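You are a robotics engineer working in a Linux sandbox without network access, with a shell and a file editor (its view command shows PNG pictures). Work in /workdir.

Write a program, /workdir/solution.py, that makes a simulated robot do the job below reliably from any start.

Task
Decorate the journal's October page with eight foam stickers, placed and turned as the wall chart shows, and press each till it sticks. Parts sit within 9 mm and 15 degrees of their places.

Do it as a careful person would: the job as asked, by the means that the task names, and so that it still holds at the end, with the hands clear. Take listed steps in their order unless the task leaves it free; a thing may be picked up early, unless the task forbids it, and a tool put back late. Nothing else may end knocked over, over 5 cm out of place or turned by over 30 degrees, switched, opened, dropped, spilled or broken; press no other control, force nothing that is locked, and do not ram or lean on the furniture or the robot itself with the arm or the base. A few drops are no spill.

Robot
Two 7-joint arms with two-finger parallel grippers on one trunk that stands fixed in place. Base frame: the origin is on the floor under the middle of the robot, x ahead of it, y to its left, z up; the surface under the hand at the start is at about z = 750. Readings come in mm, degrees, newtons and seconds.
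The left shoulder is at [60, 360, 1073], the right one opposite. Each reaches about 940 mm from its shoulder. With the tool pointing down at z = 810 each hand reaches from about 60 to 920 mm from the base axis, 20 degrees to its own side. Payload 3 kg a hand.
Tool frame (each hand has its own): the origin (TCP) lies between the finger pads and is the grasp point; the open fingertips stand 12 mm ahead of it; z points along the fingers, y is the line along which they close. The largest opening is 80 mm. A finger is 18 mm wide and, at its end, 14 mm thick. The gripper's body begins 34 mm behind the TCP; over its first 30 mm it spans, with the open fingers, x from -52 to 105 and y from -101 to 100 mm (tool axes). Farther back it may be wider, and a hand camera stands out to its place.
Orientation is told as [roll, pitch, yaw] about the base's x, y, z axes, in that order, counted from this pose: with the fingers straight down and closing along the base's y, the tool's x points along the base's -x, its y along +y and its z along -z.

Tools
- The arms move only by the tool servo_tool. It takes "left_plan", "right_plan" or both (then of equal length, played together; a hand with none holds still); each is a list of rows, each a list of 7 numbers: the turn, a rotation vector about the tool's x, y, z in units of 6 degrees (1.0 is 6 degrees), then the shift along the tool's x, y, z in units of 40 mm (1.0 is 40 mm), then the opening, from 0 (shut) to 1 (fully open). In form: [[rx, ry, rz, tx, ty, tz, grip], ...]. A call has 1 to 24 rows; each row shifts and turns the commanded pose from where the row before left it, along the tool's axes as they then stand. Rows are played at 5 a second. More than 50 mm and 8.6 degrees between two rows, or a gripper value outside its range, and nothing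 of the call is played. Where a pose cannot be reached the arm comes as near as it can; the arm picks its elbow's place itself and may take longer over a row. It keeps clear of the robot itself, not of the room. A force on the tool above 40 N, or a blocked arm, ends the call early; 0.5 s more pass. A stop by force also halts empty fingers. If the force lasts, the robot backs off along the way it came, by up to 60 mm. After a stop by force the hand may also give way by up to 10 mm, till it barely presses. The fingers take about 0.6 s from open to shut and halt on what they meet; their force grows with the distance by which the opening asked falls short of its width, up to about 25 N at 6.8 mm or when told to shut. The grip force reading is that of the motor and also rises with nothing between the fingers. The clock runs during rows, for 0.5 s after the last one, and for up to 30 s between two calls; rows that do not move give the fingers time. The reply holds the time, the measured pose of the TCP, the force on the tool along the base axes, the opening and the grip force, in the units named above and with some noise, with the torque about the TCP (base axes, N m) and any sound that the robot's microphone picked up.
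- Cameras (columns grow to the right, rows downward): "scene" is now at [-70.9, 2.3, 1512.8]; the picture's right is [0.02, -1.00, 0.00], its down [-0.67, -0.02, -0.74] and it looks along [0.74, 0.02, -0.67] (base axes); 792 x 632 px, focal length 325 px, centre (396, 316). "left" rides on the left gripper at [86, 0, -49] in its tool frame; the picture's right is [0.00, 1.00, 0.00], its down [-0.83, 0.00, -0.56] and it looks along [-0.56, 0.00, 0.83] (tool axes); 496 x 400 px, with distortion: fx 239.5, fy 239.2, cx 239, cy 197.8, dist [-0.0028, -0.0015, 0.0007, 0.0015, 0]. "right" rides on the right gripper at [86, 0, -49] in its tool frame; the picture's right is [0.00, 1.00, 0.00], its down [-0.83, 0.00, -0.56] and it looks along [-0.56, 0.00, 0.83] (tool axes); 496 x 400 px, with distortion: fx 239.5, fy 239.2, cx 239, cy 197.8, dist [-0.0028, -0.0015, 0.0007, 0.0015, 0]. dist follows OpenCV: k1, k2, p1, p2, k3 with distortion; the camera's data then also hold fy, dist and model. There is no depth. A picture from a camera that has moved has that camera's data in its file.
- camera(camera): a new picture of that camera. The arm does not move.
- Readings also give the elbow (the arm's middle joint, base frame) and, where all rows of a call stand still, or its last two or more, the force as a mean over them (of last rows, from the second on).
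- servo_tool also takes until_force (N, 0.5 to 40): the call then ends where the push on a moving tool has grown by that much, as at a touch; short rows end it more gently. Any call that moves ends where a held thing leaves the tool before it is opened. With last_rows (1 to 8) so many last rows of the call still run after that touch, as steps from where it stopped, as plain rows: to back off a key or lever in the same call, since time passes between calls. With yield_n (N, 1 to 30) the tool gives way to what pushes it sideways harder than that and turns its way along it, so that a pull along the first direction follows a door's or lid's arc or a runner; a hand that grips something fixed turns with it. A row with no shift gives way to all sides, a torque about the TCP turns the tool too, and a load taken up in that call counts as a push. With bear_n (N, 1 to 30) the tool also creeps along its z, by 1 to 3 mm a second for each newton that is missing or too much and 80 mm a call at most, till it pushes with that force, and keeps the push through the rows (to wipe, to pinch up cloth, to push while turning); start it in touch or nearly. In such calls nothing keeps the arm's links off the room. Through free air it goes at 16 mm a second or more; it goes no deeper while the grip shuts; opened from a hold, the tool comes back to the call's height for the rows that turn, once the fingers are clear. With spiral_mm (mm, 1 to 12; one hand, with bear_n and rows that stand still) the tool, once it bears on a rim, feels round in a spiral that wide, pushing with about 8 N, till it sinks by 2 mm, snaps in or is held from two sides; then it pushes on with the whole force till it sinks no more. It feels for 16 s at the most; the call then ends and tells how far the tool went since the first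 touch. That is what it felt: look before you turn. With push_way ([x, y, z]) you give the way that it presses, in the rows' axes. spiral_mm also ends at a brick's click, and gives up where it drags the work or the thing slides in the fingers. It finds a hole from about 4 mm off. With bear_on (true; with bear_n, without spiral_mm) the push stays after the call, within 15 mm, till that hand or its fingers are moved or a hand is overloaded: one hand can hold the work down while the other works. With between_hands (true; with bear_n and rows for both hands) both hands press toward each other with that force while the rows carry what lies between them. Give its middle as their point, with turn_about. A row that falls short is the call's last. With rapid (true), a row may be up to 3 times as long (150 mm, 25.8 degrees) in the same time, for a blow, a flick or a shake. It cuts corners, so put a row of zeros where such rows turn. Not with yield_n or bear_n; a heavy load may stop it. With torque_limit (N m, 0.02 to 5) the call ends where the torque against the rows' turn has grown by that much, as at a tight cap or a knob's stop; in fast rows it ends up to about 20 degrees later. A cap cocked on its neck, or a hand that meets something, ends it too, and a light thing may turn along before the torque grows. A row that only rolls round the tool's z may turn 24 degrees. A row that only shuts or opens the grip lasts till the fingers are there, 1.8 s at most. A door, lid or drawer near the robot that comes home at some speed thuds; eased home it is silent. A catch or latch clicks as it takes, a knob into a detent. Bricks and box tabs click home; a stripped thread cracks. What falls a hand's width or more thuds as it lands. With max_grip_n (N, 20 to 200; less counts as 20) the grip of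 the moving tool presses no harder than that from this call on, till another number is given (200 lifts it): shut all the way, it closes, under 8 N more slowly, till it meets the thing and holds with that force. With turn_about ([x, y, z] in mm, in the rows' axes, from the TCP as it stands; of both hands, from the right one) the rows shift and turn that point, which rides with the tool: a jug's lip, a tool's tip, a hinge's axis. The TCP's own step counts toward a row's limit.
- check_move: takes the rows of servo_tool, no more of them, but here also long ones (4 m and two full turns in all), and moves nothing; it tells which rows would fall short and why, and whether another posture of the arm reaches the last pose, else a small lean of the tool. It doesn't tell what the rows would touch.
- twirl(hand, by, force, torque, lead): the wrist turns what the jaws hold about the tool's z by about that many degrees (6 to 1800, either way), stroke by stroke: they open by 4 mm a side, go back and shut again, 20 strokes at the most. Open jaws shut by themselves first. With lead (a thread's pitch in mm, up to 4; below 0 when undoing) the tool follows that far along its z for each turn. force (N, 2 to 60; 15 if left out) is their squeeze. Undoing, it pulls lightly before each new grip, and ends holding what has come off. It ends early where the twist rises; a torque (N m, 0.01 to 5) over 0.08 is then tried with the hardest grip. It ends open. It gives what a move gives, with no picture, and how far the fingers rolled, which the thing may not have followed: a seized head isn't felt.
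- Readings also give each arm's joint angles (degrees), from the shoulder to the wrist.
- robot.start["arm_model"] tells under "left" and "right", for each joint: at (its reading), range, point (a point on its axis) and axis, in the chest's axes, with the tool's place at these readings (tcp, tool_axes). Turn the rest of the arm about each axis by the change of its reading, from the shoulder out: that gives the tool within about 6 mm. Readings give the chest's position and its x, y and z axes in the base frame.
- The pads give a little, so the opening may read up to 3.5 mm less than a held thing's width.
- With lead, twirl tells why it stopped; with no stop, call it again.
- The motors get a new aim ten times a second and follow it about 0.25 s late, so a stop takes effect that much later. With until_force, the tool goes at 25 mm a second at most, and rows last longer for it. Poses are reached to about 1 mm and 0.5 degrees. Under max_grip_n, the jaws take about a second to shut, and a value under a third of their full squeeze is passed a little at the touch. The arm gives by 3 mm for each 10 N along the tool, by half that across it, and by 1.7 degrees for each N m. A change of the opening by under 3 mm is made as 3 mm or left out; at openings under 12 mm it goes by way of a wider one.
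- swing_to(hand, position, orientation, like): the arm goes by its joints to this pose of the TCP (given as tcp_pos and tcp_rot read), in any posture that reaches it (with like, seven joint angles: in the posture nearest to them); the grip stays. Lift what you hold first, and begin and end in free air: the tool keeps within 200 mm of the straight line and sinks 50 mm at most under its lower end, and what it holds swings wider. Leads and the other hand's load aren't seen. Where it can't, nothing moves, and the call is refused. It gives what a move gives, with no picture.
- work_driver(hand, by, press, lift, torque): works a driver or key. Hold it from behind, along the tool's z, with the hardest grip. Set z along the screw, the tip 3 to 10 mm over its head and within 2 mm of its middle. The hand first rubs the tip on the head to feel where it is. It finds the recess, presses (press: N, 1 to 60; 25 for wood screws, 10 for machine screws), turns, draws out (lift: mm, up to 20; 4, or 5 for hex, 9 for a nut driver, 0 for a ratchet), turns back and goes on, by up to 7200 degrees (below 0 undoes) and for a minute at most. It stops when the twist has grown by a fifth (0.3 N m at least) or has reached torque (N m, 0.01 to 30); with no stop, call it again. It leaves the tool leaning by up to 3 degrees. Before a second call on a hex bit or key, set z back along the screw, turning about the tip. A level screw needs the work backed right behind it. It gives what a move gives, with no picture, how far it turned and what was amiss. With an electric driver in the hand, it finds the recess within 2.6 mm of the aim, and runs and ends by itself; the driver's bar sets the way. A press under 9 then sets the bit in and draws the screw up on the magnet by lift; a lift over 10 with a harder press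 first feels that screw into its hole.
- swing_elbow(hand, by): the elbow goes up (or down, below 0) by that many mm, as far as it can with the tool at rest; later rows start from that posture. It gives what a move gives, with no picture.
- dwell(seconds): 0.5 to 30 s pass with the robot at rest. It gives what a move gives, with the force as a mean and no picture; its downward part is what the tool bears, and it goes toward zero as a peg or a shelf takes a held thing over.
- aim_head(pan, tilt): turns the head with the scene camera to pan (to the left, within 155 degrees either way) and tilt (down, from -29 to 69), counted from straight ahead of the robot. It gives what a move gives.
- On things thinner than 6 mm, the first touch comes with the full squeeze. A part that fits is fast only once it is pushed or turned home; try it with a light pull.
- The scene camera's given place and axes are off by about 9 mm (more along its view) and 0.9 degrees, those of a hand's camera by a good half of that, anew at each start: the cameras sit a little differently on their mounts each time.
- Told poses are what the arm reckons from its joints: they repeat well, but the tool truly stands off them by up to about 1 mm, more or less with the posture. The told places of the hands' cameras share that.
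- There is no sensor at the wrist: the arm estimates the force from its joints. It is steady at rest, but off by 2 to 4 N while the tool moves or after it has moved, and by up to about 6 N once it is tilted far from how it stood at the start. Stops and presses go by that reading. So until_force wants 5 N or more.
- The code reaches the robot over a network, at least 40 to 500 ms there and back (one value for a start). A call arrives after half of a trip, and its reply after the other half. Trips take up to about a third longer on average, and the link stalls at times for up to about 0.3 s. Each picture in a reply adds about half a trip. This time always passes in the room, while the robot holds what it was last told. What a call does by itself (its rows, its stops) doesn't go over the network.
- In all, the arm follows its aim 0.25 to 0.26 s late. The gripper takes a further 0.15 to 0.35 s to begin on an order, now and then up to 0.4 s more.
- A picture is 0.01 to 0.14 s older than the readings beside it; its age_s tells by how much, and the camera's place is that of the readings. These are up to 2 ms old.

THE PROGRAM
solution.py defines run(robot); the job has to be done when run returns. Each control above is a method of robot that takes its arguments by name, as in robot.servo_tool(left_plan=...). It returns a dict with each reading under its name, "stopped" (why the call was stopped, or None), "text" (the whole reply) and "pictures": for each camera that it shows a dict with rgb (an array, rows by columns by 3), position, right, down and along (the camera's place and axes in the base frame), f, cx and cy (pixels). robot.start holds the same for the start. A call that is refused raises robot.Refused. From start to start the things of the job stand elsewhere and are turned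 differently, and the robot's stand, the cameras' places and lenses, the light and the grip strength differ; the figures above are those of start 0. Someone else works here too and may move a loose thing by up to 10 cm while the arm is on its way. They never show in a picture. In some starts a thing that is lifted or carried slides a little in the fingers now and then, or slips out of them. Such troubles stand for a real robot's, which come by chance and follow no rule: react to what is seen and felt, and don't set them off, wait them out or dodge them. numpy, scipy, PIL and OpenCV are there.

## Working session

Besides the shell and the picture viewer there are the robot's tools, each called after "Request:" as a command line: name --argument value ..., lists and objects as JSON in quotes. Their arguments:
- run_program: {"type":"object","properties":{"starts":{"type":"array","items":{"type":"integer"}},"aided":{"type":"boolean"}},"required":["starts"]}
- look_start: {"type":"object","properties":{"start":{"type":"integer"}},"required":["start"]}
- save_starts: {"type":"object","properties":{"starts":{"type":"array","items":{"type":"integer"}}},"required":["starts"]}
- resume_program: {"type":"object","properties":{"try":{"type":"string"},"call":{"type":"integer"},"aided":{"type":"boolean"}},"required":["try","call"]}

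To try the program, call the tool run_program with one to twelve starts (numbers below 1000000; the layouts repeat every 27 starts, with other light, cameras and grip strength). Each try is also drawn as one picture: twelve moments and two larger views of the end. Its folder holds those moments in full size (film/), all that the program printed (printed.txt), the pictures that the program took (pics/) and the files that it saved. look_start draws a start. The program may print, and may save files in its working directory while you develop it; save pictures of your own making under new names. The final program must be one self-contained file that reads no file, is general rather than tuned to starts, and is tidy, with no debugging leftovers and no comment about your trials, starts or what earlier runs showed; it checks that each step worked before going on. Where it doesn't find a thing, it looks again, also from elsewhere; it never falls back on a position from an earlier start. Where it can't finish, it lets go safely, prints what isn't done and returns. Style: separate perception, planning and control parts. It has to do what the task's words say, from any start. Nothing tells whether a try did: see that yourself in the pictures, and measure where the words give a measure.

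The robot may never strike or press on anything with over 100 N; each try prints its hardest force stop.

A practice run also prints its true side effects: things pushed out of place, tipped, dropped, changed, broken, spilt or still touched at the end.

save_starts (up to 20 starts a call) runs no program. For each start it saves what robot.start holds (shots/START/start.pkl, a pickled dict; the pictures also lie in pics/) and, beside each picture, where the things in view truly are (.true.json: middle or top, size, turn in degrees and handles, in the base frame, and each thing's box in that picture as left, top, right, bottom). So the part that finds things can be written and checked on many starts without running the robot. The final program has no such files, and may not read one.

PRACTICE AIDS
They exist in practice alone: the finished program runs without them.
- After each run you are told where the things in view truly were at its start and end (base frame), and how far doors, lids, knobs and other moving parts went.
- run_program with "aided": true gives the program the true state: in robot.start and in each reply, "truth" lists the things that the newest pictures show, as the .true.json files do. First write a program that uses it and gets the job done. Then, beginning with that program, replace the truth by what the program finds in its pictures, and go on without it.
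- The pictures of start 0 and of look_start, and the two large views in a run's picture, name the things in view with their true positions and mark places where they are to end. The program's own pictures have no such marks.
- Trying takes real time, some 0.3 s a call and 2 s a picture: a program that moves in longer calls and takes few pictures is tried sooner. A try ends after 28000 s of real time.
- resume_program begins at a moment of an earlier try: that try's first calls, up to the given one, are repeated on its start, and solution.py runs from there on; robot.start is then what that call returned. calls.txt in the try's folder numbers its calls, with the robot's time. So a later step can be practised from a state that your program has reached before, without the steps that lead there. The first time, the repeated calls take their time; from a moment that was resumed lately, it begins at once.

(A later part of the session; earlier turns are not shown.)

```bash
cd /workdir; ls; cat build.sh; wc -l parts/*; cat parts/p0* parts/p1* parts/p2*
```

```text
__pycache__
build.sh
dev
parts
pics
runs
shots
solution.py
start0
view
#!/bin/bash
cd /workdir; cat parts/p*.py > solution.py
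for f in "$@"; do cat dev/$f.py >> solution.py; done
python3 -m py_compile solution.py && wc -l solution.py
   47 parts/p0_head.py
  107 parts/p1_geometry.py
  146 parts/p2_view.py
  100 parts/p3_patterns.py
  131 parts/p4_chart.py
  131 parts/p5_desk.py
  356 parts/p6_planning.py
  161 parts/p7_control.py
  536 parts/p8_job.py
 1715 total
"""Decorate the journal's October page with foam stickers, as the wall chart shows.

The chart is read with a hand camera: it gives the look, outline and place of every sticker
and the lettering by which the page is recognised. Each sticker is then found, gripped by its
edges, laid on the page, measured, pressed, and nudged to see that it holds.

Lengths are in mm, angles in degrees, forces in N; places are in the base frame unless said
otherwise. The parts of this file: geometry, perception, planning, control, and the job.
"""

from collections import Counter
from dataclasses import dataclass
from functools import cached_property
from itertools import chain, product
from typing import NamedTuple

import cv2
import numpy as np
from scipy import ndimage
from scipy.optimize import least_squares
from scipy.spatial import cKDTree
from scipy.spatial.transform import Rotation

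HANDS = ("left", "right")
STICKER_COUNT = 8

# The things of the job.
TABLE_Z = 750.0
PAGE_SIZE = np.array([210.0, 140.0])   # from bottom to top, and across
PAGE_Z = TABLE_Z + 7.0                 # face of the page
RAIL_Z = TABLE_Z + 28.0                # top of the rack's rails
RAIL_WIDTH = 12.0
RACK_FLOOR_Z = TABLE_Z + 8.0
THICKNESS = 4.0                        # of a sticker
BORDER = 1.5                           # white rim of a sticker around what is seen of its print

# The gripper, in tool axes.
FULL_OPENING = 80.0
TIP_REACH = 12.0                       # fingertips ahead of the TCP
FINGER_HALF_WIDTH = 9.0
FINGER_THICKNESS = 14.0
CAMERA_AT = np.array([86.0, 0.0, -49.2])
CAMERA_SLANT = 34.2                    # between the camera's view and the fingers


class Failure(Exception):
    """A step could not be done; the text says why."""


# ---------------------------------------------------------------------------------------------
# Geometry
# ---------------------------------------------------------------------------------------------

def wrapped(angle):
    return (angle + 180.0) % 360.0 - 180.0


def heading(angle):
    """Level unit vectors at these angles from the x axis."""
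    return np.stack([np.cos(np.radians(angle)), np.sin(np.radians(angle))], -1)


def bearing(vector):
    return np.degrees(np.arctan2(vector[..., 1], vector[..., 0]))


def turned(points, angle):
    """Plane points turned about the origin; points and angles broadcast."""
    points = np.asarray(points, float)
    cos, sin = np.cos(np.radians(angle)), np.sin(np.radians(angle))
    x, y = points[..., 0], points[..., 1]
    return np.stack([cos * x - sin * y, sin * x + cos * y], -1)


def at_height(points, z):
    points = np.asarray(points, float)
    return np.concatenate([points, np.broadcast_to(z, points.shape[:-1])[..., None]], -1)


def unit(vectors):
    return vectors / np.maximum(np.linalg.norm(vectors, axis=-1, keepdims=True), 1e-9)


def grid(xs, ys):
    """All pairs of the two, indexed [x, y]."""
    return np.stack(np.meshgrid(xs, ys, indexing="ij"), -1)


def disc(diameter):
    return cv2.getStructuringElement(cv2.MORPH_ELLIPSE, (int(diameter) | 1,) * 2)


class Place(NamedTuple):
    """Where a flat, level thing lies: its middle, the height of its face, and its turn.

    The thing's own x axis points to its top as the chart shows it, its y axis to its left.
    """
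    x: float
    y: float
    z: float
    turn: float

    @property
    def xy(self):
        return np.array([self.x, self.y])

    def outward(self, points):
        """Plane points in the thing's own axes -> in the axes that the place is given in."""
        return self.xy + turned(points, self.turn)

    def inward(self, points):
        return turned(np.asarray(points) - self.xy, -self.turn)

    def carrying(self, other):
        """The place of a thing that is given relative to this one."""
        return Place(*self.outward(other.xy), self.z + other.z, self.turn + other.turn)

    def relative_to(self, frame):
        return Place(*frame.inward(self.xy), self.z - frame.z, wrapped(self.turn - frame.turn))

    def offset_from(self, other):
        """Level distance and difference in turn."""
        return np.linalg.norm(self.xy - other.xy), abs(wrapped(self.turn - other.turn))


# A hand's pose is an array [x, y, z, yaw, tilt]: the TCP, the turn about the vertical, and the
# lean about the closing axis, which so stays level. A positive tilt raises the hand's camera.

def tool_axes(poses):
    """Matrices whose columns are the tool's x, y and z axes."""
    yaw, tilt = np.radians(poses[..., 3]), np.radians(poses[..., 4])
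    cos_y, sin_y, cos_t, sin_t = np.cos(yaw), np.sin(yaw), np.cos(tilt), np.sin(tilt)
    return np.stack([np.stack([-cos_y * cos_t, -sin_y * cos_t, sin_t], -1),
                     np.stack([-sin_y, cos_y, 0 * yaw], -1),
                     np.stack([-cos_y * sin_t, -sin_y * sin_t, -cos_t], -1)], -1)


def hand_place(pose):
    """The level frame that rides with a hand: its y axis is the closing axis."""
    return Place(*pose[:4])


def raised(pose, by):
    return pose + [0.0, 0.0, by, 0.0, 0.0]


def tip_depth(tilt):
    """How far the fingers' lowest edge lies under the TCP."""
    tilt = np.radians(np.abs(tilt))
    return TIP_REACH * np.cos(tilt) + FINGER_HALF_WIDTH * np.sin(tilt)


def box_corners(low, high):
    return np.array(list(product(*zip(low, high))), float)


# ---------------------------------------------------------------------------------------------
# Perception: pictures
# ---------------------------------------------------------------------------------------------

class View:
    """A picture of a hand camera, with the pose of the tool that it was taken from."""

    def __init__(self, picture, opening, mount):
        """mount: how the camera sits off its told place; a shift in tool axes, and a roll."""
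        self.picture, self.opening = picture, opening
        self.rgb = np.asarray(picture["rgb"], np.float32)
        self.lens = np.array([[picture["f"], 0, picture["cx"]],
                              [0, picture.get("fy", picture["f"]), picture["cy"]], [0, 0, 1]])
        self.distortion = np.array(picture.get("dist", np.zeros(5)), float)
        told = unit(np.array([picture["right"], picture["down"], picture["along"]], float))
        cos, sin = heading(CAMERA_SLANT)
        self.axes = told.T @ [[0, 1, 0], [-cos, 0, -sin], [-sin, 0, cos]]
        self.tcp = picture["position"] - self.axes @ CAMERA_AT
        self.eye = self.from_tool(CAMERA_AT + mount[:3])
        self.camera_axes = Rotation.from_euler("z", mount[3], degrees=True).as_matrix() @ told

    def with_mount(self, mount):
        return View(self.picture, self.opening, mount)

    def from_tool(self, points):
        return self.tcp + points @ self.axes.T

    def pixels(self, points):
        """Column and row of base-frame points; far outside for what lies beside or behind."""
        local = (points - self.eye) @ self.camera_axes.T
        depth = np.maximum(local[..., 2], 0.3 * np.linalg.norm(local, axis=-1))
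        x, y = local[..., 0] / depth, local[..., 1] / depth
        k1, k2, p1, p2, k3 = self.distortion
        r2 = np.minimum(x * x + y * y, 2.0)
        gain = 1 + r2 * (k1 + r2 * (k2 + r2 * k3))
        x, y = (x * gain + 2 * p1 * x * y + p2 * (r2 + 2 * x * x),
                y * gain + 2 * p2 * x * y + p1 * (r2 + 2 * y * y))
        pixels = np.stack([x, y], -1) * np.diag(self.lens)[:2] + self.lens[:2, 2]
        return np.where(local[..., 2:] > 0, pixels, -1e4)

    def rays(self, pixels):
        """Base-frame directions of pixels, of length 1 along the camera's view."""
        flat = cv2.undistortPoints(np.asarray(pixels, float).reshape(-1, 1, 2), self.lens,
                                   self.distortion)
        return at_height(flat[:, 0], 1.0) @ self.camera_axes

    def on_level(self, pixels, z):
        rays = self.rays(pixels)
        return (self.eye + rays * (z - self.eye[2]) / np.minimum(rays[:, 2:], -1e-3))[:, :2]

    def sample(self, layer, points):
        """Values of a layer of the picture at a two-dimensional array of base-frame points."""
        return cv2.remap(layer, self.pixels(points).astype(np.float32), None, cv2.INTER_LINEAR)

    @cached_property
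    def free(self):
        """1 where the hand's own fingers don't hide the scene."""
        free = np.ones(self.rgb.shape[:2], np.float32)
        inner = self.opening / 2
        pad = box_corners((-9.5, inner - 0.5, -11), (9.5, inner + 15, TIP_REACH + 0.5))
        shank = np.r_[box_corners((-9.5, inner + 3, -8), (9.5, inner + 17, -8)),
                      box_corners((-11, inner - 1, -40), (11, inner + 27, -40))]
        for side, part in product((-1, 1), (pad, shank)):
            corners = self.pixels(self.from_tool(part * [1, side, 1]))
            cv2.fillConvexPoly(free, cv2.convexHull(np.round(corners).astype(np.int32)), 0.0)
        return free

    @cached_property
    def logs(self):
        """Logarithms of red, green and blue: shade and colour cast only add to them."""
        return np.log(cv2.GaussianBlur(self.rgb, (0, 0), 0.6) + 10.0)

    @cached_property
    def colour(self):
        """Red against green, yellow against blue, and brightness."""
        mix = np.float32([[1.0, -1.0, 0.0], [0.5, 0.5, -1.0], [0.2, 0.2, 0.2]])
        return self.logs @ mix.T

    @cached_property
    def ink(self):
        """How much darker than their surroundings thin strokes are."""
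        ink = cv2.morphologyEx(self.logs[..., :2].mean(2), cv2.MORPH_BLACKHAT, disc(11))
        return cv2.GaussianBlur(ink, (0, 0), 0.7)


def first_edge(profile):
    """Where a profile that starts on a light ground first drops, to a fraction of a pixel."""
    drops = np.maximum(-np.diff(np.log(profile + 10.0)), 0.0)
    peak = int(np.argmax(drops > 0.4 * drops.max()))
    while peak + 1 < len(drops) and drops[peak + 1] > drops[peak]:
        peak += 1
    around = np.arange(max(peak - 2, 0), min(peak + 2, len(drops)))
    return np.average(around + 0.5, weights=np.maximum(-np.diff(profile)[around], 1e-6))


def pad_marks(view, side):
    """Column of a black pad's innermost bump and row of its front edge, or None.

    The fingers must be open and seen against something evenly light.
    """
    grey = cv2.GaussianBlur(view.rgb.mean(2), (0, 0), 0.6)
    middle = view.pixels(view.from_tool(np.array([0.0, side * (view.opening / 2 + 3), 2.0])))
    left, top = np.maximum(np.round(middle - 55).astype(int), 0)
    window = grey[top:top + 110, left:left + 110]
    black, light = np.percentile(window, [4, 70])
    dark = (window < black + 0.3 * (light - black)).astype(np.uint8)
    count, labels, stats, _ = cv2.connectedComponentsWithStats(
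        cv2.morphologyEx(dark, cv2.MORPH_OPEN, disc(7)))
    if light < 2 * black or count < 2:
        return None
    rows, columns = np.nonzero(labels == 1 + np.argmax(stats[1:, cv2.CC_STAT_AREA]))
    rows, columns = rows + top, columns + left
    if not 1000 < len(rows) < 5000:
        return None
    front, start = rows.min(), side * (np.min(side * columns) - 12)
    across = grey[front + 14:front + 30, start + side * np.arange(20)]
    bump = np.sort([first_edge(profile) for profile in across])[2:8].mean()
    front_column = int(np.median(columns[rows <= front + 2]))
    along = grey[front - 8:front + 6, front_column - 4:front_column + 5].mean(1)
    ground = np.r_[across[:, :4].ravel(), along[:3]]
    if np.ptp(ground) > 0.2 * ground.mean():
        return None
    return start + side * bump, front - 8 + first_edge(along)


PAD_BUMP = np.array([-6.0, -2.1, 4.0])     # tool axes; y counts from the half opening
PAD_FRONT = np.array([9.0, 5.0, 9.3])


def measure_mount(view):
    """How the camera truly sits on the hand, from where it sees the two pads; or None."""
    marks = {side: pad_marks(view, side) for side in (-1, 1)}
    if None in marks.values():
        return None

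    def misfit(mount):
        trial, errors = view.with_mount(mount), []
        for side, seen in marks.items():
            points = (np.array([PAD_BUMP, PAD_FRONT]) + [0, view.opening / 2, 0]) * [1, side, 1]
            errors.extend(np.diag(trial.pixels(view.from_tool(points))) - seen)
        return errors

    mount = least_squares(misfit, np.zeros(4)).x
    return mount if np.linalg.norm(mount[:3]) < 16 and abs(mount[3]) < 3 else None
```

```bash
cd /workdir; cat parts/p3* parts/p4*
```

```text
# ---------------------------------------------------------------------------------------------
# Perception: finding known flat pictures
# ---------------------------------------------------------------------------------------------

FINE = 2    # pixels per mm of the patterns cut from the chart


class Sighting(NamedTuple):
    place: Place
    score: float    # correlation with the pattern; 1 is a perfect match


def standardised(values):
    values = values - values.mean(0)
    return values.ravel() / max(np.linalg.norm(values), 1e-9)


class Pattern:
    """A flat picture of known size, cut from the chart, that can be looked for in views."""

    def __init__(self, layer, sheet, mask, middle, least_score):
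        """layer: name of the views' layer that sheet is from; middle: in pixels of sheet."""
        self.layer, self.least_score = layer, least_score
        self.sheet, self.mask, self.middle = np.atleast_3d(sheet), mask.astype(np.float32), middle
        self.points = (np.argwhere(mask) - middle) / FINE
        self.values = self.sheet[mask]
        self.radius = int(np.linalg.norm(self.points, axis=1).max()) + 2

    def stencil(self, turn):
        """The pattern so turned, at one pixel per mm: its mask and its standardised values."""
        span = np.arange(-self.radius, self.radius + 1)
        source = (self.middle + FINE * turned(grid(span, span), -turn))[..., ::-1]
        source = source.astype(np.float32)
        mask = cv2.remap(self.mask, source, None, cv2.INTER_LINEAR) > 0.5
        soft = cv2.GaussianBlur(self.sheet, (0, 0), FINE)
        values = np.atleast_3d(cv2.remap(soft, source, None, cv2.INTER_LINEAR))
        values[mask] = standardised(values[mask]).reshape(-1, values.shape[2])
        return mask.astype(np.float32), values * mask[..., None]

    def search(self, view, around, reach, turn_range=180.0, squash=1.0):
        """The best sighting within reach of a place and at its height, or None."""
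        span = np.arange(-int(reach) - self.radius, int(reach) + self.radius + 1)
        points = at_height(around.xy + grid(span, span), around.z)
        seen = view.sample(view.free, points) > 0.99
        if seen.sum() < 0.5 * len(self.points) / FINE ** 2:
            return None
        plan = np.atleast_3d(view.sample(getattr(view, self.layer), points))
        plan = (plan - np.median(plan[seen], 0)) * seen[..., None]
        plan = np.atleast_3d(cv2.GaussianBlur(plan, (0, 0), 0.8))
        channels, power = cv2.split(plan), np.sum(plan ** 2, 2)
        floor = 0.1 * self.values.var(0).sum()
        step = min(12.0, 200.0 / self.radius)
        peaks = []
        for turn in around.turn + step * np.arange(-(turn_range // step), turn_range // step + 1):
            mask, values = self.stencil(turn)
            area = mask.sum()
            sums = sum(cv2.matchTemplate(channel, mask, cv2.TM_CCORR) ** 2 for channel in channels)
            spread = cv2.matchTemplate(power, mask, cv2.TM_CCORR) - sums / area
            score = (cv2.matchTemplate(plan, values, cv2.TM_CCORR)
                     / np.sqrt(np.maximum(spread, floor * area)))
            best = np.unravel_index(np.argmax(score), score.shape)
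            peaks.append((score[best], Place(*(around.xy + best - int(reach)), around.z, turn)))
        peaks.sort(key=lambda peak: -peak[0])
        fits = [self.refine([view], place, squash=squash) for _, place in peaks[:3]]
        best = max(fits, key=lambda fit: fit.score)
        return best if best.score >= self.least_score else None

    def spread_out(self, place, view, squash):
        """The pattern's points at a place, narrowed along the viewing hand's closing axis."""
        points = turned(self.points[::2], place.turn)
        closing = view.axes[:2, 1]
        points = points + np.outer(points @ closing, closing) * (squash - 1.0)
        return at_height(place.xy + points, place.z)[None]

    def refine(self, views, place, free_height=False, squash=1.0):
        """Fit the place so that the pattern agrees best with all the views."""
        shown = [view.sample(view.free, self.spread_out(place, view, squash))[0] > 0.99
                 for view in views]
        if min(part.mean() for part in shown) < 0.6:
            return Sighting(place, 0.0)
        wanted = np.concatenate([standardised(self.values[::2][part]) for part in shown])

        def observed(guess):
            return np.concatenate([standardised(view.sample(
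                getattr(view, self.layer), self.spread_out(Place(*guess), view, squash))[0][part])
                for view, part in zip(views, shown)])

        steps = np.diag([0.4, 0.4, 0.4, 30.0 / self.radius])
        steps = steps if free_height else steps[[0, 1, 3]]
        guess = np.array(place, float)
        for _ in range(20):
            slopes = np.stack([observed(guess + s) - observed(guess - s) for s in steps], 1) / 2
            change = np.linalg.lstsq(slopes, wanted - observed(guess), rcond=None)[0]
            guess += np.clip(change, -3, 3) @ steps
            if np.abs(change).max() < 0.03:
                break
        guess[3] = wrapped(guess[3])
        return Sighting(Place(*guess), float(observed(guess) @ wanted) / len(views))


# ---------------------------------------------------------------------------------------------
# Perception: the wall chart
# ---------------------------------------------------------------------------------------------

FRAME_MARGIN = 1.0    # from the page's edge to the middle of the line drawn around it


@dataclass(eq=False)
class Sticker:
    name: str
    pattern: Pattern
    outline: np.ndarray     # closely spaced points of its convex outline, in its own axes
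    goal: Place             # relative to the page


def sharpened_corners(corners, ink):
    """Corners of a four-sided frame, from lines fitted along the middle of its strokes."""
    lines, offsets = [], np.arange(-5, 5.01, 0.25)
    for start, end in zip(corners, np.roll(corners, -1, 0)):
        normal = turned(unit(end - start), 90)
        along = start + np.linspace(0.08, 0.92, 40)[:, None] * (end - start)
        across = (along[:, None] + offsets[:, None] * normal).astype(np.float32)
        depth = cv2.remap(ink, across, None, cv2.INTER_LINEAR)
        weight = np.maximum(depth - 0.5 * depth.max(1, keepdims=True), 1e-9)
        stroke = along + np.outer(weight @ offsets / weight.sum(1), normal)
        dx, dy, x, y = cv2.fitLine(np.float32(stroke), cv2.DIST_HUBER, 0.3, 0.01, 0.01).ravel()
        lines.append(np.cross([x, y, 1], [x + dx, y + dy, 1]))
    crossings = np.cross(np.roll(lines, 1, 0), lines)
    return crossings[:, :2] / crossings[:, 2:]


def find_chart_frame(view):
    """Pixels of the corners of the page-shaped frame on the wall ahead, or None.

    Their order: bottom right, top right, top left, bottom left.
    """
    for level in (0.2, 0.14, 0.1, 0.07, 0.05):
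        blank = (view.ink < level).astype(np.uint8)
        for contour in cv2.findContours(blank, cv2.RETR_LIST, cv2.CHAIN_APPROX_SIMPLE)[0]:
            hull = cv2.convexHull(contour)
            if not max(2500, 0.85 * cv2.contourArea(hull)) < cv2.contourArea(contour) < 1e5:
                continue
            corners = cv2.approxPolyDP(hull, 0.03 * cv2.arcLength(hull, True), True)[:, 0]
            if len(corners) != 4:
                continue
            corners = sharpened_corners(corners.astype(float), view.ink)
            rays = view.rays(corners)
            on_wall = rays[:, [2, 1]] / rays[:, :1]
            order = np.argsort(bearing(on_wall - on_wall.mean(0)))
            sides = np.linalg.norm(on_wall[order] - np.roll(on_wall[order], -1, 0), axis=1)
            if abs(sides[::2].sum() / sides[1::2].sum() - PAGE_SIZE[0] / PAGE_SIZE[1]) < 0.12:
                return corners[order]
    return None


def triangulate(views, pixels):
    """The points that several views show at these pixels."""
    directions = unit(np.array([view.rays(seen) for view, seen in zip(views, pixels)]))
    across = np.eye(3) - directions[..., None] * directions[..., None, :]
    eyes = np.array([view.eye for view in views])[:, None, :, None]
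    return np.linalg.solve(across.sum(0), (across @ eyes).sum(0))[..., 0]


def flattened(layer, corners):
    """What lies within the chart's frame, indexed by the page's own x and y."""
    rows, columns = (PAGE_SIZE * FINE).astype(int)
    low, high = -FRAME_MARGIN * FINE - 0.5, (PAGE_SIZE + FRAME_MARGIN) * FINE - 0.5
    target = np.float32([[low, low], [low, high[0]], [high[1], high[0]], [high[1], low]])
    warp = cv2.getPerspectiveTransform(np.float32(corners), target)
    return cv2.warpPerspective(layer, warp, (columns, rows), flags=cv2.INTER_CUBIC)


def printed_area(colour, ink):
    """Where the flattened chart differs from its bare, unevenly lit paper."""
    colour = cv2.GaussianBlur(colour, (0, 0), 0.5 * FINE)
    inside = np.zeros(ink.shape, bool)
    inside[3 * FINE:-3 * FINE, 3 * FINE:-3 * FINE] = True
    tint = np.linalg.norm(colour[..., :2] - np.median(colour[..., :2], (0, 1)), axis=2)
    bold = ((tint > 0.15) | (ink > 0.2)).astype(np.uint8)
    bare = np.float32(inside & (cv2.dilate(bold, disc(6 * FINE)) == 0))
    weight = cv2.GaussianBlur(bare, (0, 0), 5 * FINE)[..., None] + 1e-12
    paper = cv2.GaussianBlur(colour * bare[..., None], (0, 0), 5 * FINE) / weight
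    contrast = np.linalg.norm(colour - paper, axis=2)
    nearby = cv2.dilate(contrast, disc(3 * FINE))
    return inside & (contrast > np.maximum(0.075, 0.4 * np.minimum(nearby, 0.6)))


def convex_outline(points, margin):
    """Points about half a mm apart on the convex hull of some points, grown by a margin."""
    ring = margin * heading(np.arange(0.0, 360.0, 15.0))
    hull = cv2.convexHull(np.float32(points))[:, 0]
    hull = cv2.convexHull(np.float32(hull[:, None] + ring).reshape(-1, 2))[:, 0]
    loop = np.r_[hull, hull[:1]]
    run = np.r_[0, np.cumsum(np.linalg.norm(np.diff(loop, axis=0), axis=1))]
    stations = np.arange(0, run[-1], 0.5)
    return np.stack([np.interp(stations, run, loop[:, axis]) for axis in (0, 1)], 1)


def read_chart(view, corners):
    """The stickers, in reading order, and the page's lettering; None if they don't show well."""
    colour, ink = flattened(view.colour, corners), flattened(view.ink, corners)
    page_middle = (np.array(ink.shape) - 1) / 2
    printed = printed_area(colour, ink)
    joined = cv2.morphologyEx(printed.astype(np.uint8), cv2.MORPH_CLOSE, disc(2.5 * FINE))
    shapes, count = ndimage.label(joined, np.ones((3, 3)))
    lettering, found = np.zeros(ink.shape, np.uint8), []
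    for shape in (shapes == label for label in range(1, count + 1)):
        if ndimage.distance_transform_edt(shape).max() > 5 * FINE:
            found.append(ndimage.binary_fill_holes(shape))
        elif shape.sum() > 15 * FINE ** 2:
            lettering |= shape
    if len(found) != STICKER_COUNT or not lettering.any():
        return None
    stickers = []
    for shape in found:
        near = cv2.dilate(shape.astype(np.uint8), disc(8 * FINE)) > 0
        shape |= printed & near & (lettering == 0)
        middle = np.argwhere(shape).mean(0)
        mask = cv2.dilate(shape.astype(np.uint8), disc(2 * FINE)) > 0
        goal = Place(*(middle - page_middle) / FINE, THICKNESS, 0.0)
        down, across = PAGE_SIZE / 2 - goal.xy
        stickers.append(Sticker(
            f"the sticker for {across:.0f} mm from the page's left and {down:.0f} mm from its top",
            Pattern("colour", colour, mask, middle, least_score=0.7),
            convex_outline((np.argwhere(shape) - middle) / FINE, BORDER), goal))
    stickers.sort(key=lambda sticker: -sticker.goal.x - 0.3 * sticker.goal.y)
    beside_stickers = cv2.dilate(np.uint8(np.any(found, 0)), disc(8 * FINE)) > 0
    mask = (cv2.dilate(lettering, disc(7 * FINE)) > 0) & ~beside_stickers
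    return stickers, Pattern("ink", ink, mask, page_middle, least_score=0.6)
```

```bash
cd /workdir; cat parts/p5* parts/p6*
```

```text
# ---------------------------------------------------------------------------------------------
# Perception: the desk
# ---------------------------------------------------------------------------------------------

def stereo_points(views):
    """Points of the scene that the first view and its close neighbours agree upon."""
    def detail(view):
        surroundings = cv2.GaussianBlur(view.colour, (0, 0), 4.0)
        return view.colour - surroundings * np.float32([0.5, 0.5, 0.8])

    main, others = views[0], views[1:]
    size = main.rgb.shape[1::-1]
    reference, layers = detail(main), [np.dstack([detail(view), view.free]) for view in others]
    anchors = np.float32(size) * np.float32([[0.2, 0.2], [0.8, 0.2], [0.8, 0.7], [0.2, 0.7]])
    levels = main.eye[2] - 1 / np.linspace(1 / (main.eye[2] - TABLE_Z + 30), 1 / 150.0, 80)
    costs = []
    for z in levels:
        on_level, misfits = at_height(main.on_level(anchors, z), z), []
        for view, layer in zip(others, layers):
            warp = cv2.getPerspectiveTransform(np.float32(view.pixels(on_level)), anchors)
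            warped = cv2.warpPerspective(layer, warp, size)
            misfit = np.minimum(np.abs(warped[..., :3] - reference).sum(2), 0.4)
            misfits.append(cv2.GaussianBlur(np.where(warped[..., 3] > 0.99, misfit, 0.4), (0, 0), 2))
        costs.append(np.sort(misfits, 0)[:3].mean(0))
    costs = np.array(costs)
    best = costs.argmin(0)
    elsewhere = np.abs(np.arange(len(levels))[:, None, None] - best) > 3
    sure = costs.min(0) < 0.75 * np.where(elsewhere, costs, np.inf).min(0)
    sure &= (main.free > 0) & (ndimage.median_filter(best, 5) == best)
    rows, columns = np.nonzero(cv2.morphologyEx(np.uint8(sure), cv2.MORPH_OPEN, disc(3)))
    heights = levels[best[rows, columns]]
    return at_height(main.on_level(np.c_[columns, rows], heights[:, None]), heights)


class Obstacles:
    """What stands on the desk, as a field of distances to it."""

    CELL = 4.0
    CORNER = np.array([280.0, -640.0, TABLE_Z])
    SHAPE = (200, 330, 66)

    def __init__(self, points):
        points = points[points[:, 2] > TABLE_Z + 23]
        if len(points):
            points = points[cKDTree(points).query_ball_point(points, 10, return_length=True) >= 25]
        tall = points[:, 2] > TABLE_Z + 75
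        levels = TABLE_Z + self.CELL * np.arange(self.SHAPE[2])
        low = cv2.morphologyEx(self.heights_of(points[~tall]), cv2.MORPH_CLOSE, disc(9))
        solid = levels <= low[..., None]
        # A bunch of thin tall things counts as one block, as some of them may not have shown.
        # They fan out from their holder, so the block narrows downward.
        tops = self.heights_of(points[tall])
        bunches, count = ndimage.label(cv2.dilate(np.uint8(tops > TABLE_Z), disc(9)))
        for bunch in ((bunches == label) & (tops > TABLE_Z) for label in range(1, count + 1)):
            hull = cv2.convexHull(np.int32(np.argwhere(bunch)[:, ::-1]))
            block = cv2.fillConvexPoly(np.zeros(bunch.shape, np.uint8), hull, 1)
            depth = ndimage.distance_transform_edt(block) * self.CELL
            under_top = tops[bunch].max() - levels
            narrowing = np.minimum(2.0 + 0.13 * under_top, 0.25 * depth.max())
            solid |= (under_top >= 0) & (depth[..., None] > narrowing)
        self.highest = levels[solid.any((0, 1))].max()
        self.field = np.float32(ndimage.distance_transform_edt(~solid) - 0.5) * self.CELL

    def heights_of(self, points):
        cells = np.round((points - self.CORNER) / self.CELL).astype(int)[:, :2]
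        inside = np.all((cells >= 0) & (cells < self.SHAPE[:2]), 1)
        heights = np.full(self.SHAPE[:2], TABLE_Z, np.float32)
        np.maximum.at(heights, tuple(cells[inside].T), points[inside, 2])
        return heights

    def gap(self, points):
        cells = np.moveaxis((points - self.CORNER) / self.CELL, -1, 0)
        return ndimage.map_coordinates(self.field, cells, order=1, mode="nearest")


def green_patches(view):
    """Middles of rack-sized green areas on the desk, the largest first."""
    cell = 4.0
    ahead = view.on_level([view.lens[:2, 2]], RACK_FLOOR_Z)[0]
    plane = ahead + grid(np.arange(-300, 300, cell), np.arange(-400, 400, cell))
    points = at_height(plane, RACK_FLOOR_Z)
    seen = view.sample(view.free, points) > 0.99
    redness = view.sample(view.colour, points)[..., 0]
    green = np.uint8(seen & (redness < np.median(redness[seen]) - 0.3))
    labels, count = ndimage.label(cv2.morphologyEx(green, cv2.MORPH_CLOSE, disc(11)))
    patches = sorted((plane[labels == label] for label in range(1, count + 1)), key=len)[::-1]
    return [(patch.min(0) + patch.max(0)) / 2 for patch in patches if len(patch) * cell ** 2 > 5000]


class Rack:
    """The rails, traced from the stickers that lie balanced and evenly spaced on them."""

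    def __init__(self, places):
        middles = np.array([place.xy for place in places.values()])
        steps = (middles[:, None] - middles).reshape(-1, 2)
        steps = steps[np.abs(np.linalg.norm(steps, axis=1) - 60.0) < 15.0]
        self.place = Place(*middles.mean(0), RAIL_Z, bearing(heading(4 * bearing(steps)).sum(0)) / 4)
        self.homes = {sticker: place.relative_to(self.place) for sticker, place in places.items()}
        outlines = [home.outward(sticker.outline) for sticker, home in self.homes.items()]
        middles = np.array([(outline.min(0) + outline.max(0)) / 2 for outline in outlines])
        self.rails, slots = (np.unique([row[np.abs(row - one) < 20].mean() for one in row])
                             for row in middles.T)
        self.ends = slots[0] - 30.0, slots[-1] + 30.0
        self.other_slots = [slot for slot in grid(self.rails, slots).reshape(-1, 2)
                            if np.linalg.norm(middles - slot, axis=1).min() > 20]

    def follow(self, places):
        """Move the rack so that these stickers, which haven't been touched, lie at their homes."""
        homes = np.array([self.homes[sticker] for sticker in places])
        seen = np.array(list(places.values()))
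        rod = np.array([[[10.0, 0.0]], [[-10.0, 0.0]]])
        before, after = ((rows[:, :2] + turned(rod, rows[:, 3])).reshape(-1, 2) @ [1, 1j]
                         for rows in (homes, seen))
        turn = np.angle(np.vdot(before - before.mean(), after - after.mean()), deg=True)
        self.place = Place(*(seen[:, :2] - turned(homes[:, :2], turn)).mean(0), RAIL_Z, turn)

    def covers(self, point):
        across, along = self.place.inward(point)
        return (self.rails[0] - 25 < across < self.rails[-1] + 25
                and self.ends[0] < along < self.ends[1])

    def tops(self):
        """Points on the rails, and on the spare things that may lie in the other slots."""
        bars = grid(np.add.outer(self.rails, np.linspace(-0.5, 0.5, 5) * RAIL_WIDTH).ravel(),
                    np.arange(*self.ends, 3.0)).reshape(-1, 2)
        ring = 15.0 * heading(np.arange(0.0, 360.0, 10.0))
        return np.concatenate([at_height(self.place.outward(bars), RAIL_Z)] + [
            at_height(self.place.outward(slot + ring), RAIL_Z + THICKNESS)
            for slot in self.other_slots])


# ---------------------------------------------------------------------------------------------
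# Planning: what the arms can reach and where they fit
# ---------------------------------------------------------------------------------------------

SHOULDER = {"left": np.array([60.0, 360.0, 1073.0]), "right": np.array([60.0, -360.0, 1073.0])}
PARKED = {"left": np.array([430.0, 520.0, 1020.0, 0.0, 0.0]),
          "right": np.array([430.0, -520.0, 1020.0, 0.0, 0.0])}
MIDDLE_TWIST = {"left": -45.0, "right": 45.0}   # of the last joint's range, from the arm's plane
MOST_TWIST = 152.0
UPPER_ARM, FOREARM, FOREARM_KINK = 326.6, 392.8, 12.1
WRIST_HEIGHT, WRIST_OFFSET = 207.0, 88.0
MOST_STRETCH = 712.0                            # from shoulder to wrist
TILTS = (0.0, 8.0, -8.0, 14.0, -14.0, 20.0, -20.0, 25.0, -25.0)
CARRY_Z = RAIL_Z + 34.0


def box_surface(low, high):
    spans = [np.linspace(a, b, int(np.ceil((b - a) / 16.0)) + 1) for a, b in zip(low, high)]
    points = np.array(list(product(*spans)))
    return points[np.any((points == low) | (points == high), 1)]


# The hand's surface in tool axes: body, side box, camera and its stalk, flange, button housing.
HAND_POINTS = np.concatenate([
    box_surface((-23, -102, -108), (23, 102, -34)),
    box_surface((-52, -16, -80), (-28, 16, -45)),
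    box_surface((74, -22, -84), (106, 22, -52)),
    box_surface((28, -5, -92), (76, 5, -78)),
    *(at_height(45.0 * heading(np.arange(0.0, 360.0, 20.0)), z) for z in (-105, -125, -145, -165)),
    box_surface((-36, -90, -160), (36, -45, -110)),
])
# The fingers with what they may hold; without their tips, which may pass closer over things.
FINGER_POINTS = box_surface((-22, -54, -34), (22, 54, -4))


def subdivided(waypoints, most_mm, most_degrees):
    """Poses along straight legs between waypoints, the first left out."""
    poses = []
    for start, end in zip(waypoints, waypoints[1:]):
        count = max(np.linalg.norm((end - start)[:3]) / most_mm,
                    np.linalg.norm((end - start)[3:]) / most_degrees, 1)
        poses.extend(np.linspace(start, end, int(np.ceil(count)) + 1)[1:])
    return np.array(poses)


def twist_of(hand, poses):
    return poses[..., 3] - bearing(poses[..., :2] - SHOULDER[hand][:2]) - MIDDLE_TWIST[hand]


def within_twist(hand, poses):
    """The same poses, with whole turns added to their yaw as the last joint needs them."""
    twist = twist_of(hand, poses)
    return poses + (wrapped(twist) - twist)[..., None] * [0, 0, 0, 1, 0]


def posture(hand, poses):
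    """With the elbow up: the wrist's place, the forearm's direction, and the wrist's bend."""
    pointing = tool_axes(poses)[..., 2]
    above = poses[:, :3] - WRIST_HEIGHT * pointing
    forearm = level = unit((above - SHOULDER[hand]) * [1, 1, 0])
    for _ in range(3):
        ahead = forearm + 0.5 * level
        ahead = unit(ahead - np.sum(ahead * pointing, 1, keepdims=True) * pointing)
        wrist = above - WRIST_OFFSET * ahead
        span = wrist - SHOULDER[hand]
        stretch = np.linalg.norm(span, axis=1)
        cosine = (FOREARM ** 2 + stretch ** 2 - UPPER_ARM ** 2) / (2 * FOREARM * stretch)
        dip = (np.arccos(np.clip(cosine, -1, 1)) - np.arcsin(span[:, 2] / stretch)
               + np.radians(FOREARM_KINK))
        level = unit(span * [1, 1, 0])
        forearm = level * np.cos(dip)[:, None] - np.outer(np.sin(dip), [0, 0, 1])
    return wrist, forearm, np.degrees(np.arcsin(np.sum(forearm * ahead, 1)))


def reach_costs(hand, poses):
    """0 for poses that are comfortably reached, infinite for those that aren't reached."""
    wrist, _, bend = posture(hand, poses)
    stretch = np.linalg.norm(wrist - SHOULDER[hand], axis=1)
    twist = np.abs(twist_of(hand, poses))
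    excesses = [stretch - MOST_STRETCH + 22, 15 - bend, twist - MOST_TWIST + 15]
    cost = np.sum((np.maximum(excesses, 0) / 15) ** 2, 0)
    reached = (stretch < MOST_STRETCH) & (stretch > 300) & (bend > -12) & (twist < MOST_TWIST)
    other_hand = PARKED[hand][:2] * [1, -1]
    reached &= np.linalg.norm(poses[:, :2] - other_hand, axis=1) > 300
    return np.where(reached, cost, np.inf)


def clearances(hand, poses, obstacles, points=HAND_POINTS):
    """Least distance of hand, wrist and forearm from what stands on the desk."""
    axes = tool_axes(poses)
    surface = poses[:, None, :3] + points @ axes.transpose(0, 2, 1)
    wrist, forearm, _ = posture(hand, poses)
    balls = [(poses[:, :3] - WRIST_HEIGHT * axes[..., 2], 52), (wrist, 62),
             (wrist - 90 * forearm, 70), (wrist - 180 * forearm, 75)]
    return np.min([obstacles.gap(surface).min(1)]
                  + [obstacles.gap(middle) - radius for middle, radius in balls], 0)


def pose_costs(hand, poses, obstacles, points=HAND_POINTS):
    cost = reach_costs(hand, poses)
    reached = np.isfinite(cost)
    gap = clearances(hand, poses[reached], obstacles, points)
    cost[reached] += np.where(gap > 2, (np.maximum(18 - gap, 0) / 8) ** 3, np.inf)
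    return cost


def room_below(poses, obstacles):
    """How far the TCP is from standing over anything taller than the rack."""
    return obstacles.gap(at_height(poses[:, :2], RAIL_Z + 25.0))


def level_route(hand, start, goal, obstacles, floor, margin, berth):
    """Waypoints up to a height, around what stands in the way, and down; or None.

    The hand keeps a margin from all things, and what it holds a berth from being over tall
    ones, unless the ends of the route are closer than that themselves.
    """
    points = np.r_[HAND_POINTS, FINGER_POINTS]
    first, last = ends = np.array([raised(end, max(floor - end[2], 0.0)) for end in (start, goal)])
    margin = min(margin, *clearances(hand, ends, obstacles, points) - 1.5)
    berth = min(berth, *room_below(ends, obstacles) - 1.5)

    def passable(one, other):
        poses = subdivided([one, other], 15.0, 6.0)
        return (np.isfinite(reach_costs(hand, poses)[:-1]).all()
                and room_below(poses, obstacles).min() >= berth
                and clearances(hand, poses, obstacles, points).min() >= margin)

    if passable(first, last):
        return [first, last, goal]
    rings = (radius * heading(np.arange(0.0, 360.0, 45.0)) for radius in (60, 130, 210, 300))
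    shifts = np.pad(np.r_[[[0.0, 0.0]], *rings], ((0, 0), (0, 3)))
    exits = [pose for pose in first + shifts if passable(first, pose)]
    entries = [pose for pose in last + shifts if passable(pose, last)]
    routes = [[first, one, other, last, goal] for one, other in product(exits, entries)]
    routes.sort(key=lambda route: np.linalg.norm(np.diff(route, axis=0)[:, :3], axis=1).sum())
    return next((route for route in routes if passable(route[1], route[2])), None)


def plan_route(hand, start, goal, obstacles, carrying):
    """Waypoints from one pose to another, as low as the things on the desk allow."""
    berth, over_all = 12.0 if carrying else -np.inf, obstacles.highest + 45.0
    for limits in ((CARRY_Z, 25.0, berth), (CARRY_Z, 14.0, berth), (CARRY_Z + 40, 14.0, berth),
                   (over_all - 50, 14.0, berth), (over_all, 14.0, berth), (over_all, 14.0, -np.inf)):
        route = level_route(hand, start, goal, obstacles, *limits)
        if route:
            return route
    raise Failure(f"the {hand} arm has no free way")


def aimed_poses(target, distance, yaws, tilts):
    """Poses whose camera has the target at this distance, in the part that no finger hides."""
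    poses = np.pad(grid(yaws, tilts).reshape(-1, 2), ((0, 0), (3, 0)))
    slant = np.radians(CAMERA_SLANT - 9.0 - poses[:, 4])
    sight = np.c_[heading(poses[:, 3]) * np.sin(slant)[:, None], -np.cos(slant)]
    poses[:, :3] = target - distance * sight - tool_axes(poses) @ CAMERA_AT
    return poses


def plan_view(hand, target, distance, obstacles, like, steadiness=0.3):
    """Cost and pose of a steep view of a point, turned not far from a given pose."""
    yaws = like[3] + np.arange(-180.0, 180.0, 15.0)
    tilts = np.r_[like[4], np.arange(-15.0, 31.0, 10.0)]
    farther = np.array([1.0, 1.2, 1.45])
    poses = np.concatenate([aimed_poses(target, distance * by, yaws, tilts) for by in farther])
    poses = within_twist(hand, poses)
    cost = pose_costs(hand, poses, obstacles, np.r_[HAND_POINTS, FINGER_POINTS])
    cost += np.repeat(4.0 * (farther - 1), len(poses) // len(farther))
    cost += ((CAMERA_SLANT - 9.0 - poses[:, 4]) / 30) ** 2
    cost += steadiness * np.abs(poses[:, 3:] - like[3:]) @ [1 / 60, 1 / 20]
    cost[poses[:, 2] < target[2] + 60] = np.inf
    return cost.min(), poses[cost.argmin()]


# ---------------------------------------------------------------------------------------------
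# Planning: how the fingers meet a sticker
# ---------------------------------------------------------------------------------------------

PICK_PLAY = 4.5      # between a finger that comes down and the sticker beside it
RELEASE_PLAY = 1.5   # the same when the finger leaves
SQUASH = 6.0         # the most by which the opening asked falls short of a sticker's width
DEPTHS = (0.0, 2.5, 5.0)

# A contact: the TCP's place and the hand's yaw in the sticker's axes, the hand's tilt, how deep
# the fingers go under the sticker, the span that they must clear, and the sticker's width
# between the pads.
CONTACT = np.dtype([(name, float) for name in
                    ("x", "y", "yaw", "tilt", "depth", "span", "width", "cost")])


def tip_span(tilt, height):
    """From where to where a finger reaches ahead of the TCP, up to a height over its lowest edge."""
    angle = np.radians(np.maximum(np.abs(tilt), 1e-3))
    edge = FINGER_HALF_WIDTH * np.cos(angle) - TIP_REACH * np.sin(angle)
    near = edge - np.minimum(height / np.tan(angle), 2 * FINGER_HALF_WIDTH * np.cos(angle))
    far = edge + height * np.tan(angle)
    return np.where(tilt >= 0, [near, far], [-far, -near])


def tilt_cost(tilt):
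    return (tilt / (22.0 if tilt > 0 else 16.0)) ** 2


def flanks(outline, yaw):
    """Functions for how far a sticker reaches to the left and to the right of a hand's heading."""
    ahead, left = turned(outline, -yaw).T
    order = np.roll(np.arange(len(ahead)), -ahead.argmin())
    split = ahead[order].argmax()
    sides = sorted((order[:split + 1], order[:split - 1:-1]), key=lambda side: -left[side].mean())
    return [lambda at, side=side, sign=sign: np.interp(at, ahead[side], sign * left[side])
            for side, sign in zip(sides, (1, -1))]


def grip_contacts(sticker):
    """Edge grips all round a sticker; the cheaper, the less it can turn or be squeezed out."""
    contacts, middles = [], np.arange(-6.0, 6.1, 1.5)[:, None]
    for yaw in np.arange(0.0, 360.0, 6.0):
        left, right = flanks(sticker.outline, yaw)
        swivelled = [flanks(sticker.outline, yaw + by) for by in (-10, -5, 5, 10)]
        for tilt, depth in product(TILTS, DEPTHS):
            pad = np.linspace(*tip_span(tilt, depth + 2.5), 13)
            tcp = middles - pad.mean()
            stations, bearing_at, slopes, reaches, lengths = tcp + pad, [], [], [], []
            for flank in (left, right):
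                reach = flank(stations)
                dent = np.maximum(reach - reach.max(1, keepdims=True) + 2.0, 0)
                share = dent / dent.sum(1, keepdims=True)
                bearing_at.append(np.sum(share * stations, 1))
                slopes.append(np.sum(share * (flank(stations + 1) - flank(stations - 1)) / 2, 1))
                reaches.append(reach.max(1))
                lengths.append(dent.mean(1) / 2.0 * np.ptp(pad))
            width = reaches[0] + reaches[1]
            skew = (bearing_at[0] - bearing_at[1]) / width
            slide = np.maximum(np.abs(slopes[0] + skew), np.abs(slopes[1] - skew))
            cost = ((slide / 0.2) ** 2 + (np.mean(bearing_at, 0) / 7) ** 2
                    + 1.0 - np.max(lengths, 0) / 24 - np.min(lengths, 0) / 36)
            narrowest = np.min([one(stations).max(1) + other(stations).max(1)
                                for one, other in swivelled], 0)
            cost += 1.85 * np.maximum(width - narrowest, 0)
            best = cost.argmin()
            aside = (reaches[0][best] - reaches[1][best]) / 2
            swept = tcp[best] + np.linspace(*tip_span(tilt, depth + 4.5) + [-1.5, 1.5], 13)
            span = 2 * max(left(swept).max() - aside, right(swept).max() + aside)
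            contacts.append((*turned([tcp[best, 0], aside], yaw), yaw, tilt, depth, span,
                             width[best], cost[best] + tilt_cost(tilt) - 0.25 * depth))
    return np.rec.array(contacts, CONTACT)


def press_contacts():
    """Ways to set the shut fingertips on a sticker's middle."""
    return np.rec.array(
        [(*turned([-tip_span(tilt, 0.5).mean(), 0.0], yaw), yaw, tilt, 0, 0, 0, tilt_cost(tilt))
         for yaw, tilt in product(np.arange(0.0, 360.0, 10.0), TILTS)], CONTACT)


def contact_poses(hand, contacts, place):
    """Poses of these contacts, with the fingertips level with the sticker's underside."""
    xy = place.outward(np.stack([contacts.x, contacts.y], -1))
    z = place.z - THICKNESS + tip_depth(contacts.tilt)
    poses = np.stack([xy[..., 0], xy[..., 1], z, place.turn + contacts.yaw, contacts.tilt], -1)
    return within_twist(hand, poses)


def finger_costs(contacts, poses, clutter, play):
    """Cost of bringing the fingertips close to low things, given as points on their tops."""
    tips = poses[:, 2:3] - tip_depth(poses[:, 4:])
    near = np.linalg.norm(clutter[:, :2] - poses[:, :2].mean(0), axis=1) < 70
    clutter = clutter[near & (clutter[:, 2] > tips.min() + 1.0)]
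    ahead, left = np.moveaxis(turned(clutter[:, :2] - poses[:, None, :2], -poses[:, 3:4]), -1, 0)
    over_tips = clutter[:, 2] - tips
    back, front = tip_span(poses[:, 4:], np.maximum(over_tips, 0.0) + 0.5)
    inner = (contacts.width[:, None] - SQUASH) / 2
    outer = contacts.span[:, None] / 2 + play + FINGER_THICKNESS
    gaps = np.max([back - ahead, ahead - front, inner - np.abs(left), np.abs(left) - outer], 0)
    gap = np.where(over_tips > 1.0, gaps, np.inf).min(1, initial=10.0)
    return np.where(gap > 0.5, (np.maximum(5.0 - gap, 0) / 2) ** 2, 40.0 - 5.0 * gap)


class Surroundings(NamedTuple):
    obstacles: Obstacles
    clutter: np.ndarray     # points on the tops of the low things that the fingers must keep off


def grip_costs(hand, grips, poses, around, play):
    cost = pose_costs(hand, poses, around.obstacles)
    fits = np.isfinite(cost)
    if fits.any():
        cost[fits] += finger_costs(grips[fits], poses[fits], around.clutter, play)
    return cost


def on_rail(place):
    return place.z == RAIL_Z + THICKNESS


def picking_costs(hand, grips, place, around):
    """Only on a rail can the fingers reach under a sticker, which gives the surer hold."""
    poses = contact_poses(hand, grips, place)
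    poses[:, 2] -= grips.depth
    cost = grip_costs(hand, grips, poses, around, PICK_PLAY)
    if on_rail(place):
        return cost + 1.5 * (grips.depth == 0)
    return np.where(grips.depth == 0, cost, np.inf)


def laying_costs(hand, grips, place, around):
    return grip_costs(hand, grips, contact_poses(hand, grips, place), around, RELEASE_PLAY)


class Choice(NamedTuple):
    cost: float
    hand: str
    contact: np.record


def cheapest(costs, contacts):
    """The best of the contacts, given their costs for each hand."""
    return min((Choice(cost.min(), hand, contacts[cost.argmin()]) for hand, cost in costs.items()),
               key=lambda choice: choice.cost)


RELAY_COST = 1.2


def plan_transfer(grips, penalties, source, goal, rests, around):
    """The grip for a sticker's next move, and the place that the move ends at.

    Where no grip suits both ends, the sticker is first laid on one of the resting places.
    """
    def leg(known, other_costs, other_place, keep):
        choices = []
        for hand in HANDS:
            best = np.argsort(known[hand])[:keep]
            cost = known[hand][best] + other_costs(hand, grips[best], other_place, around)
            choices.append(cheapest({hand: cost}, grips[best]))
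        return min(choices, key=lambda choice: choice.cost)

    at_source = {hand: grips.cost + penalties[hand] + picking_costs(hand, grips, source, around)
                 for hand in HANDS}
    shallow = np.where(grips.depth == 0, grips.cost, np.inf)
    at_goal = {hand: shallow + laying_costs(hand, grips, goal, around) for hand in HANDS}
    direct = leg(at_source, laying_costs, goal, len(grips))
    total, best = direct.cost, (direct, goal)
    least = RELAY_COST + sum(min(map(np.min, end.values())) for end in (at_source, at_goal))
    for rest in rests:
        if total <= least + 0.3:
            break
        first = leg(at_source, laying_costs, rest, 40)
        cost = RELAY_COST + first.cost + leg(at_goal, picking_costs, rest, 30).cost
        if cost < total:
            total, best = cost, (first, rest)
    if not np.isfinite(total):
        raise Failure("no grip on it is within reach and clear of other things")
    return best
```

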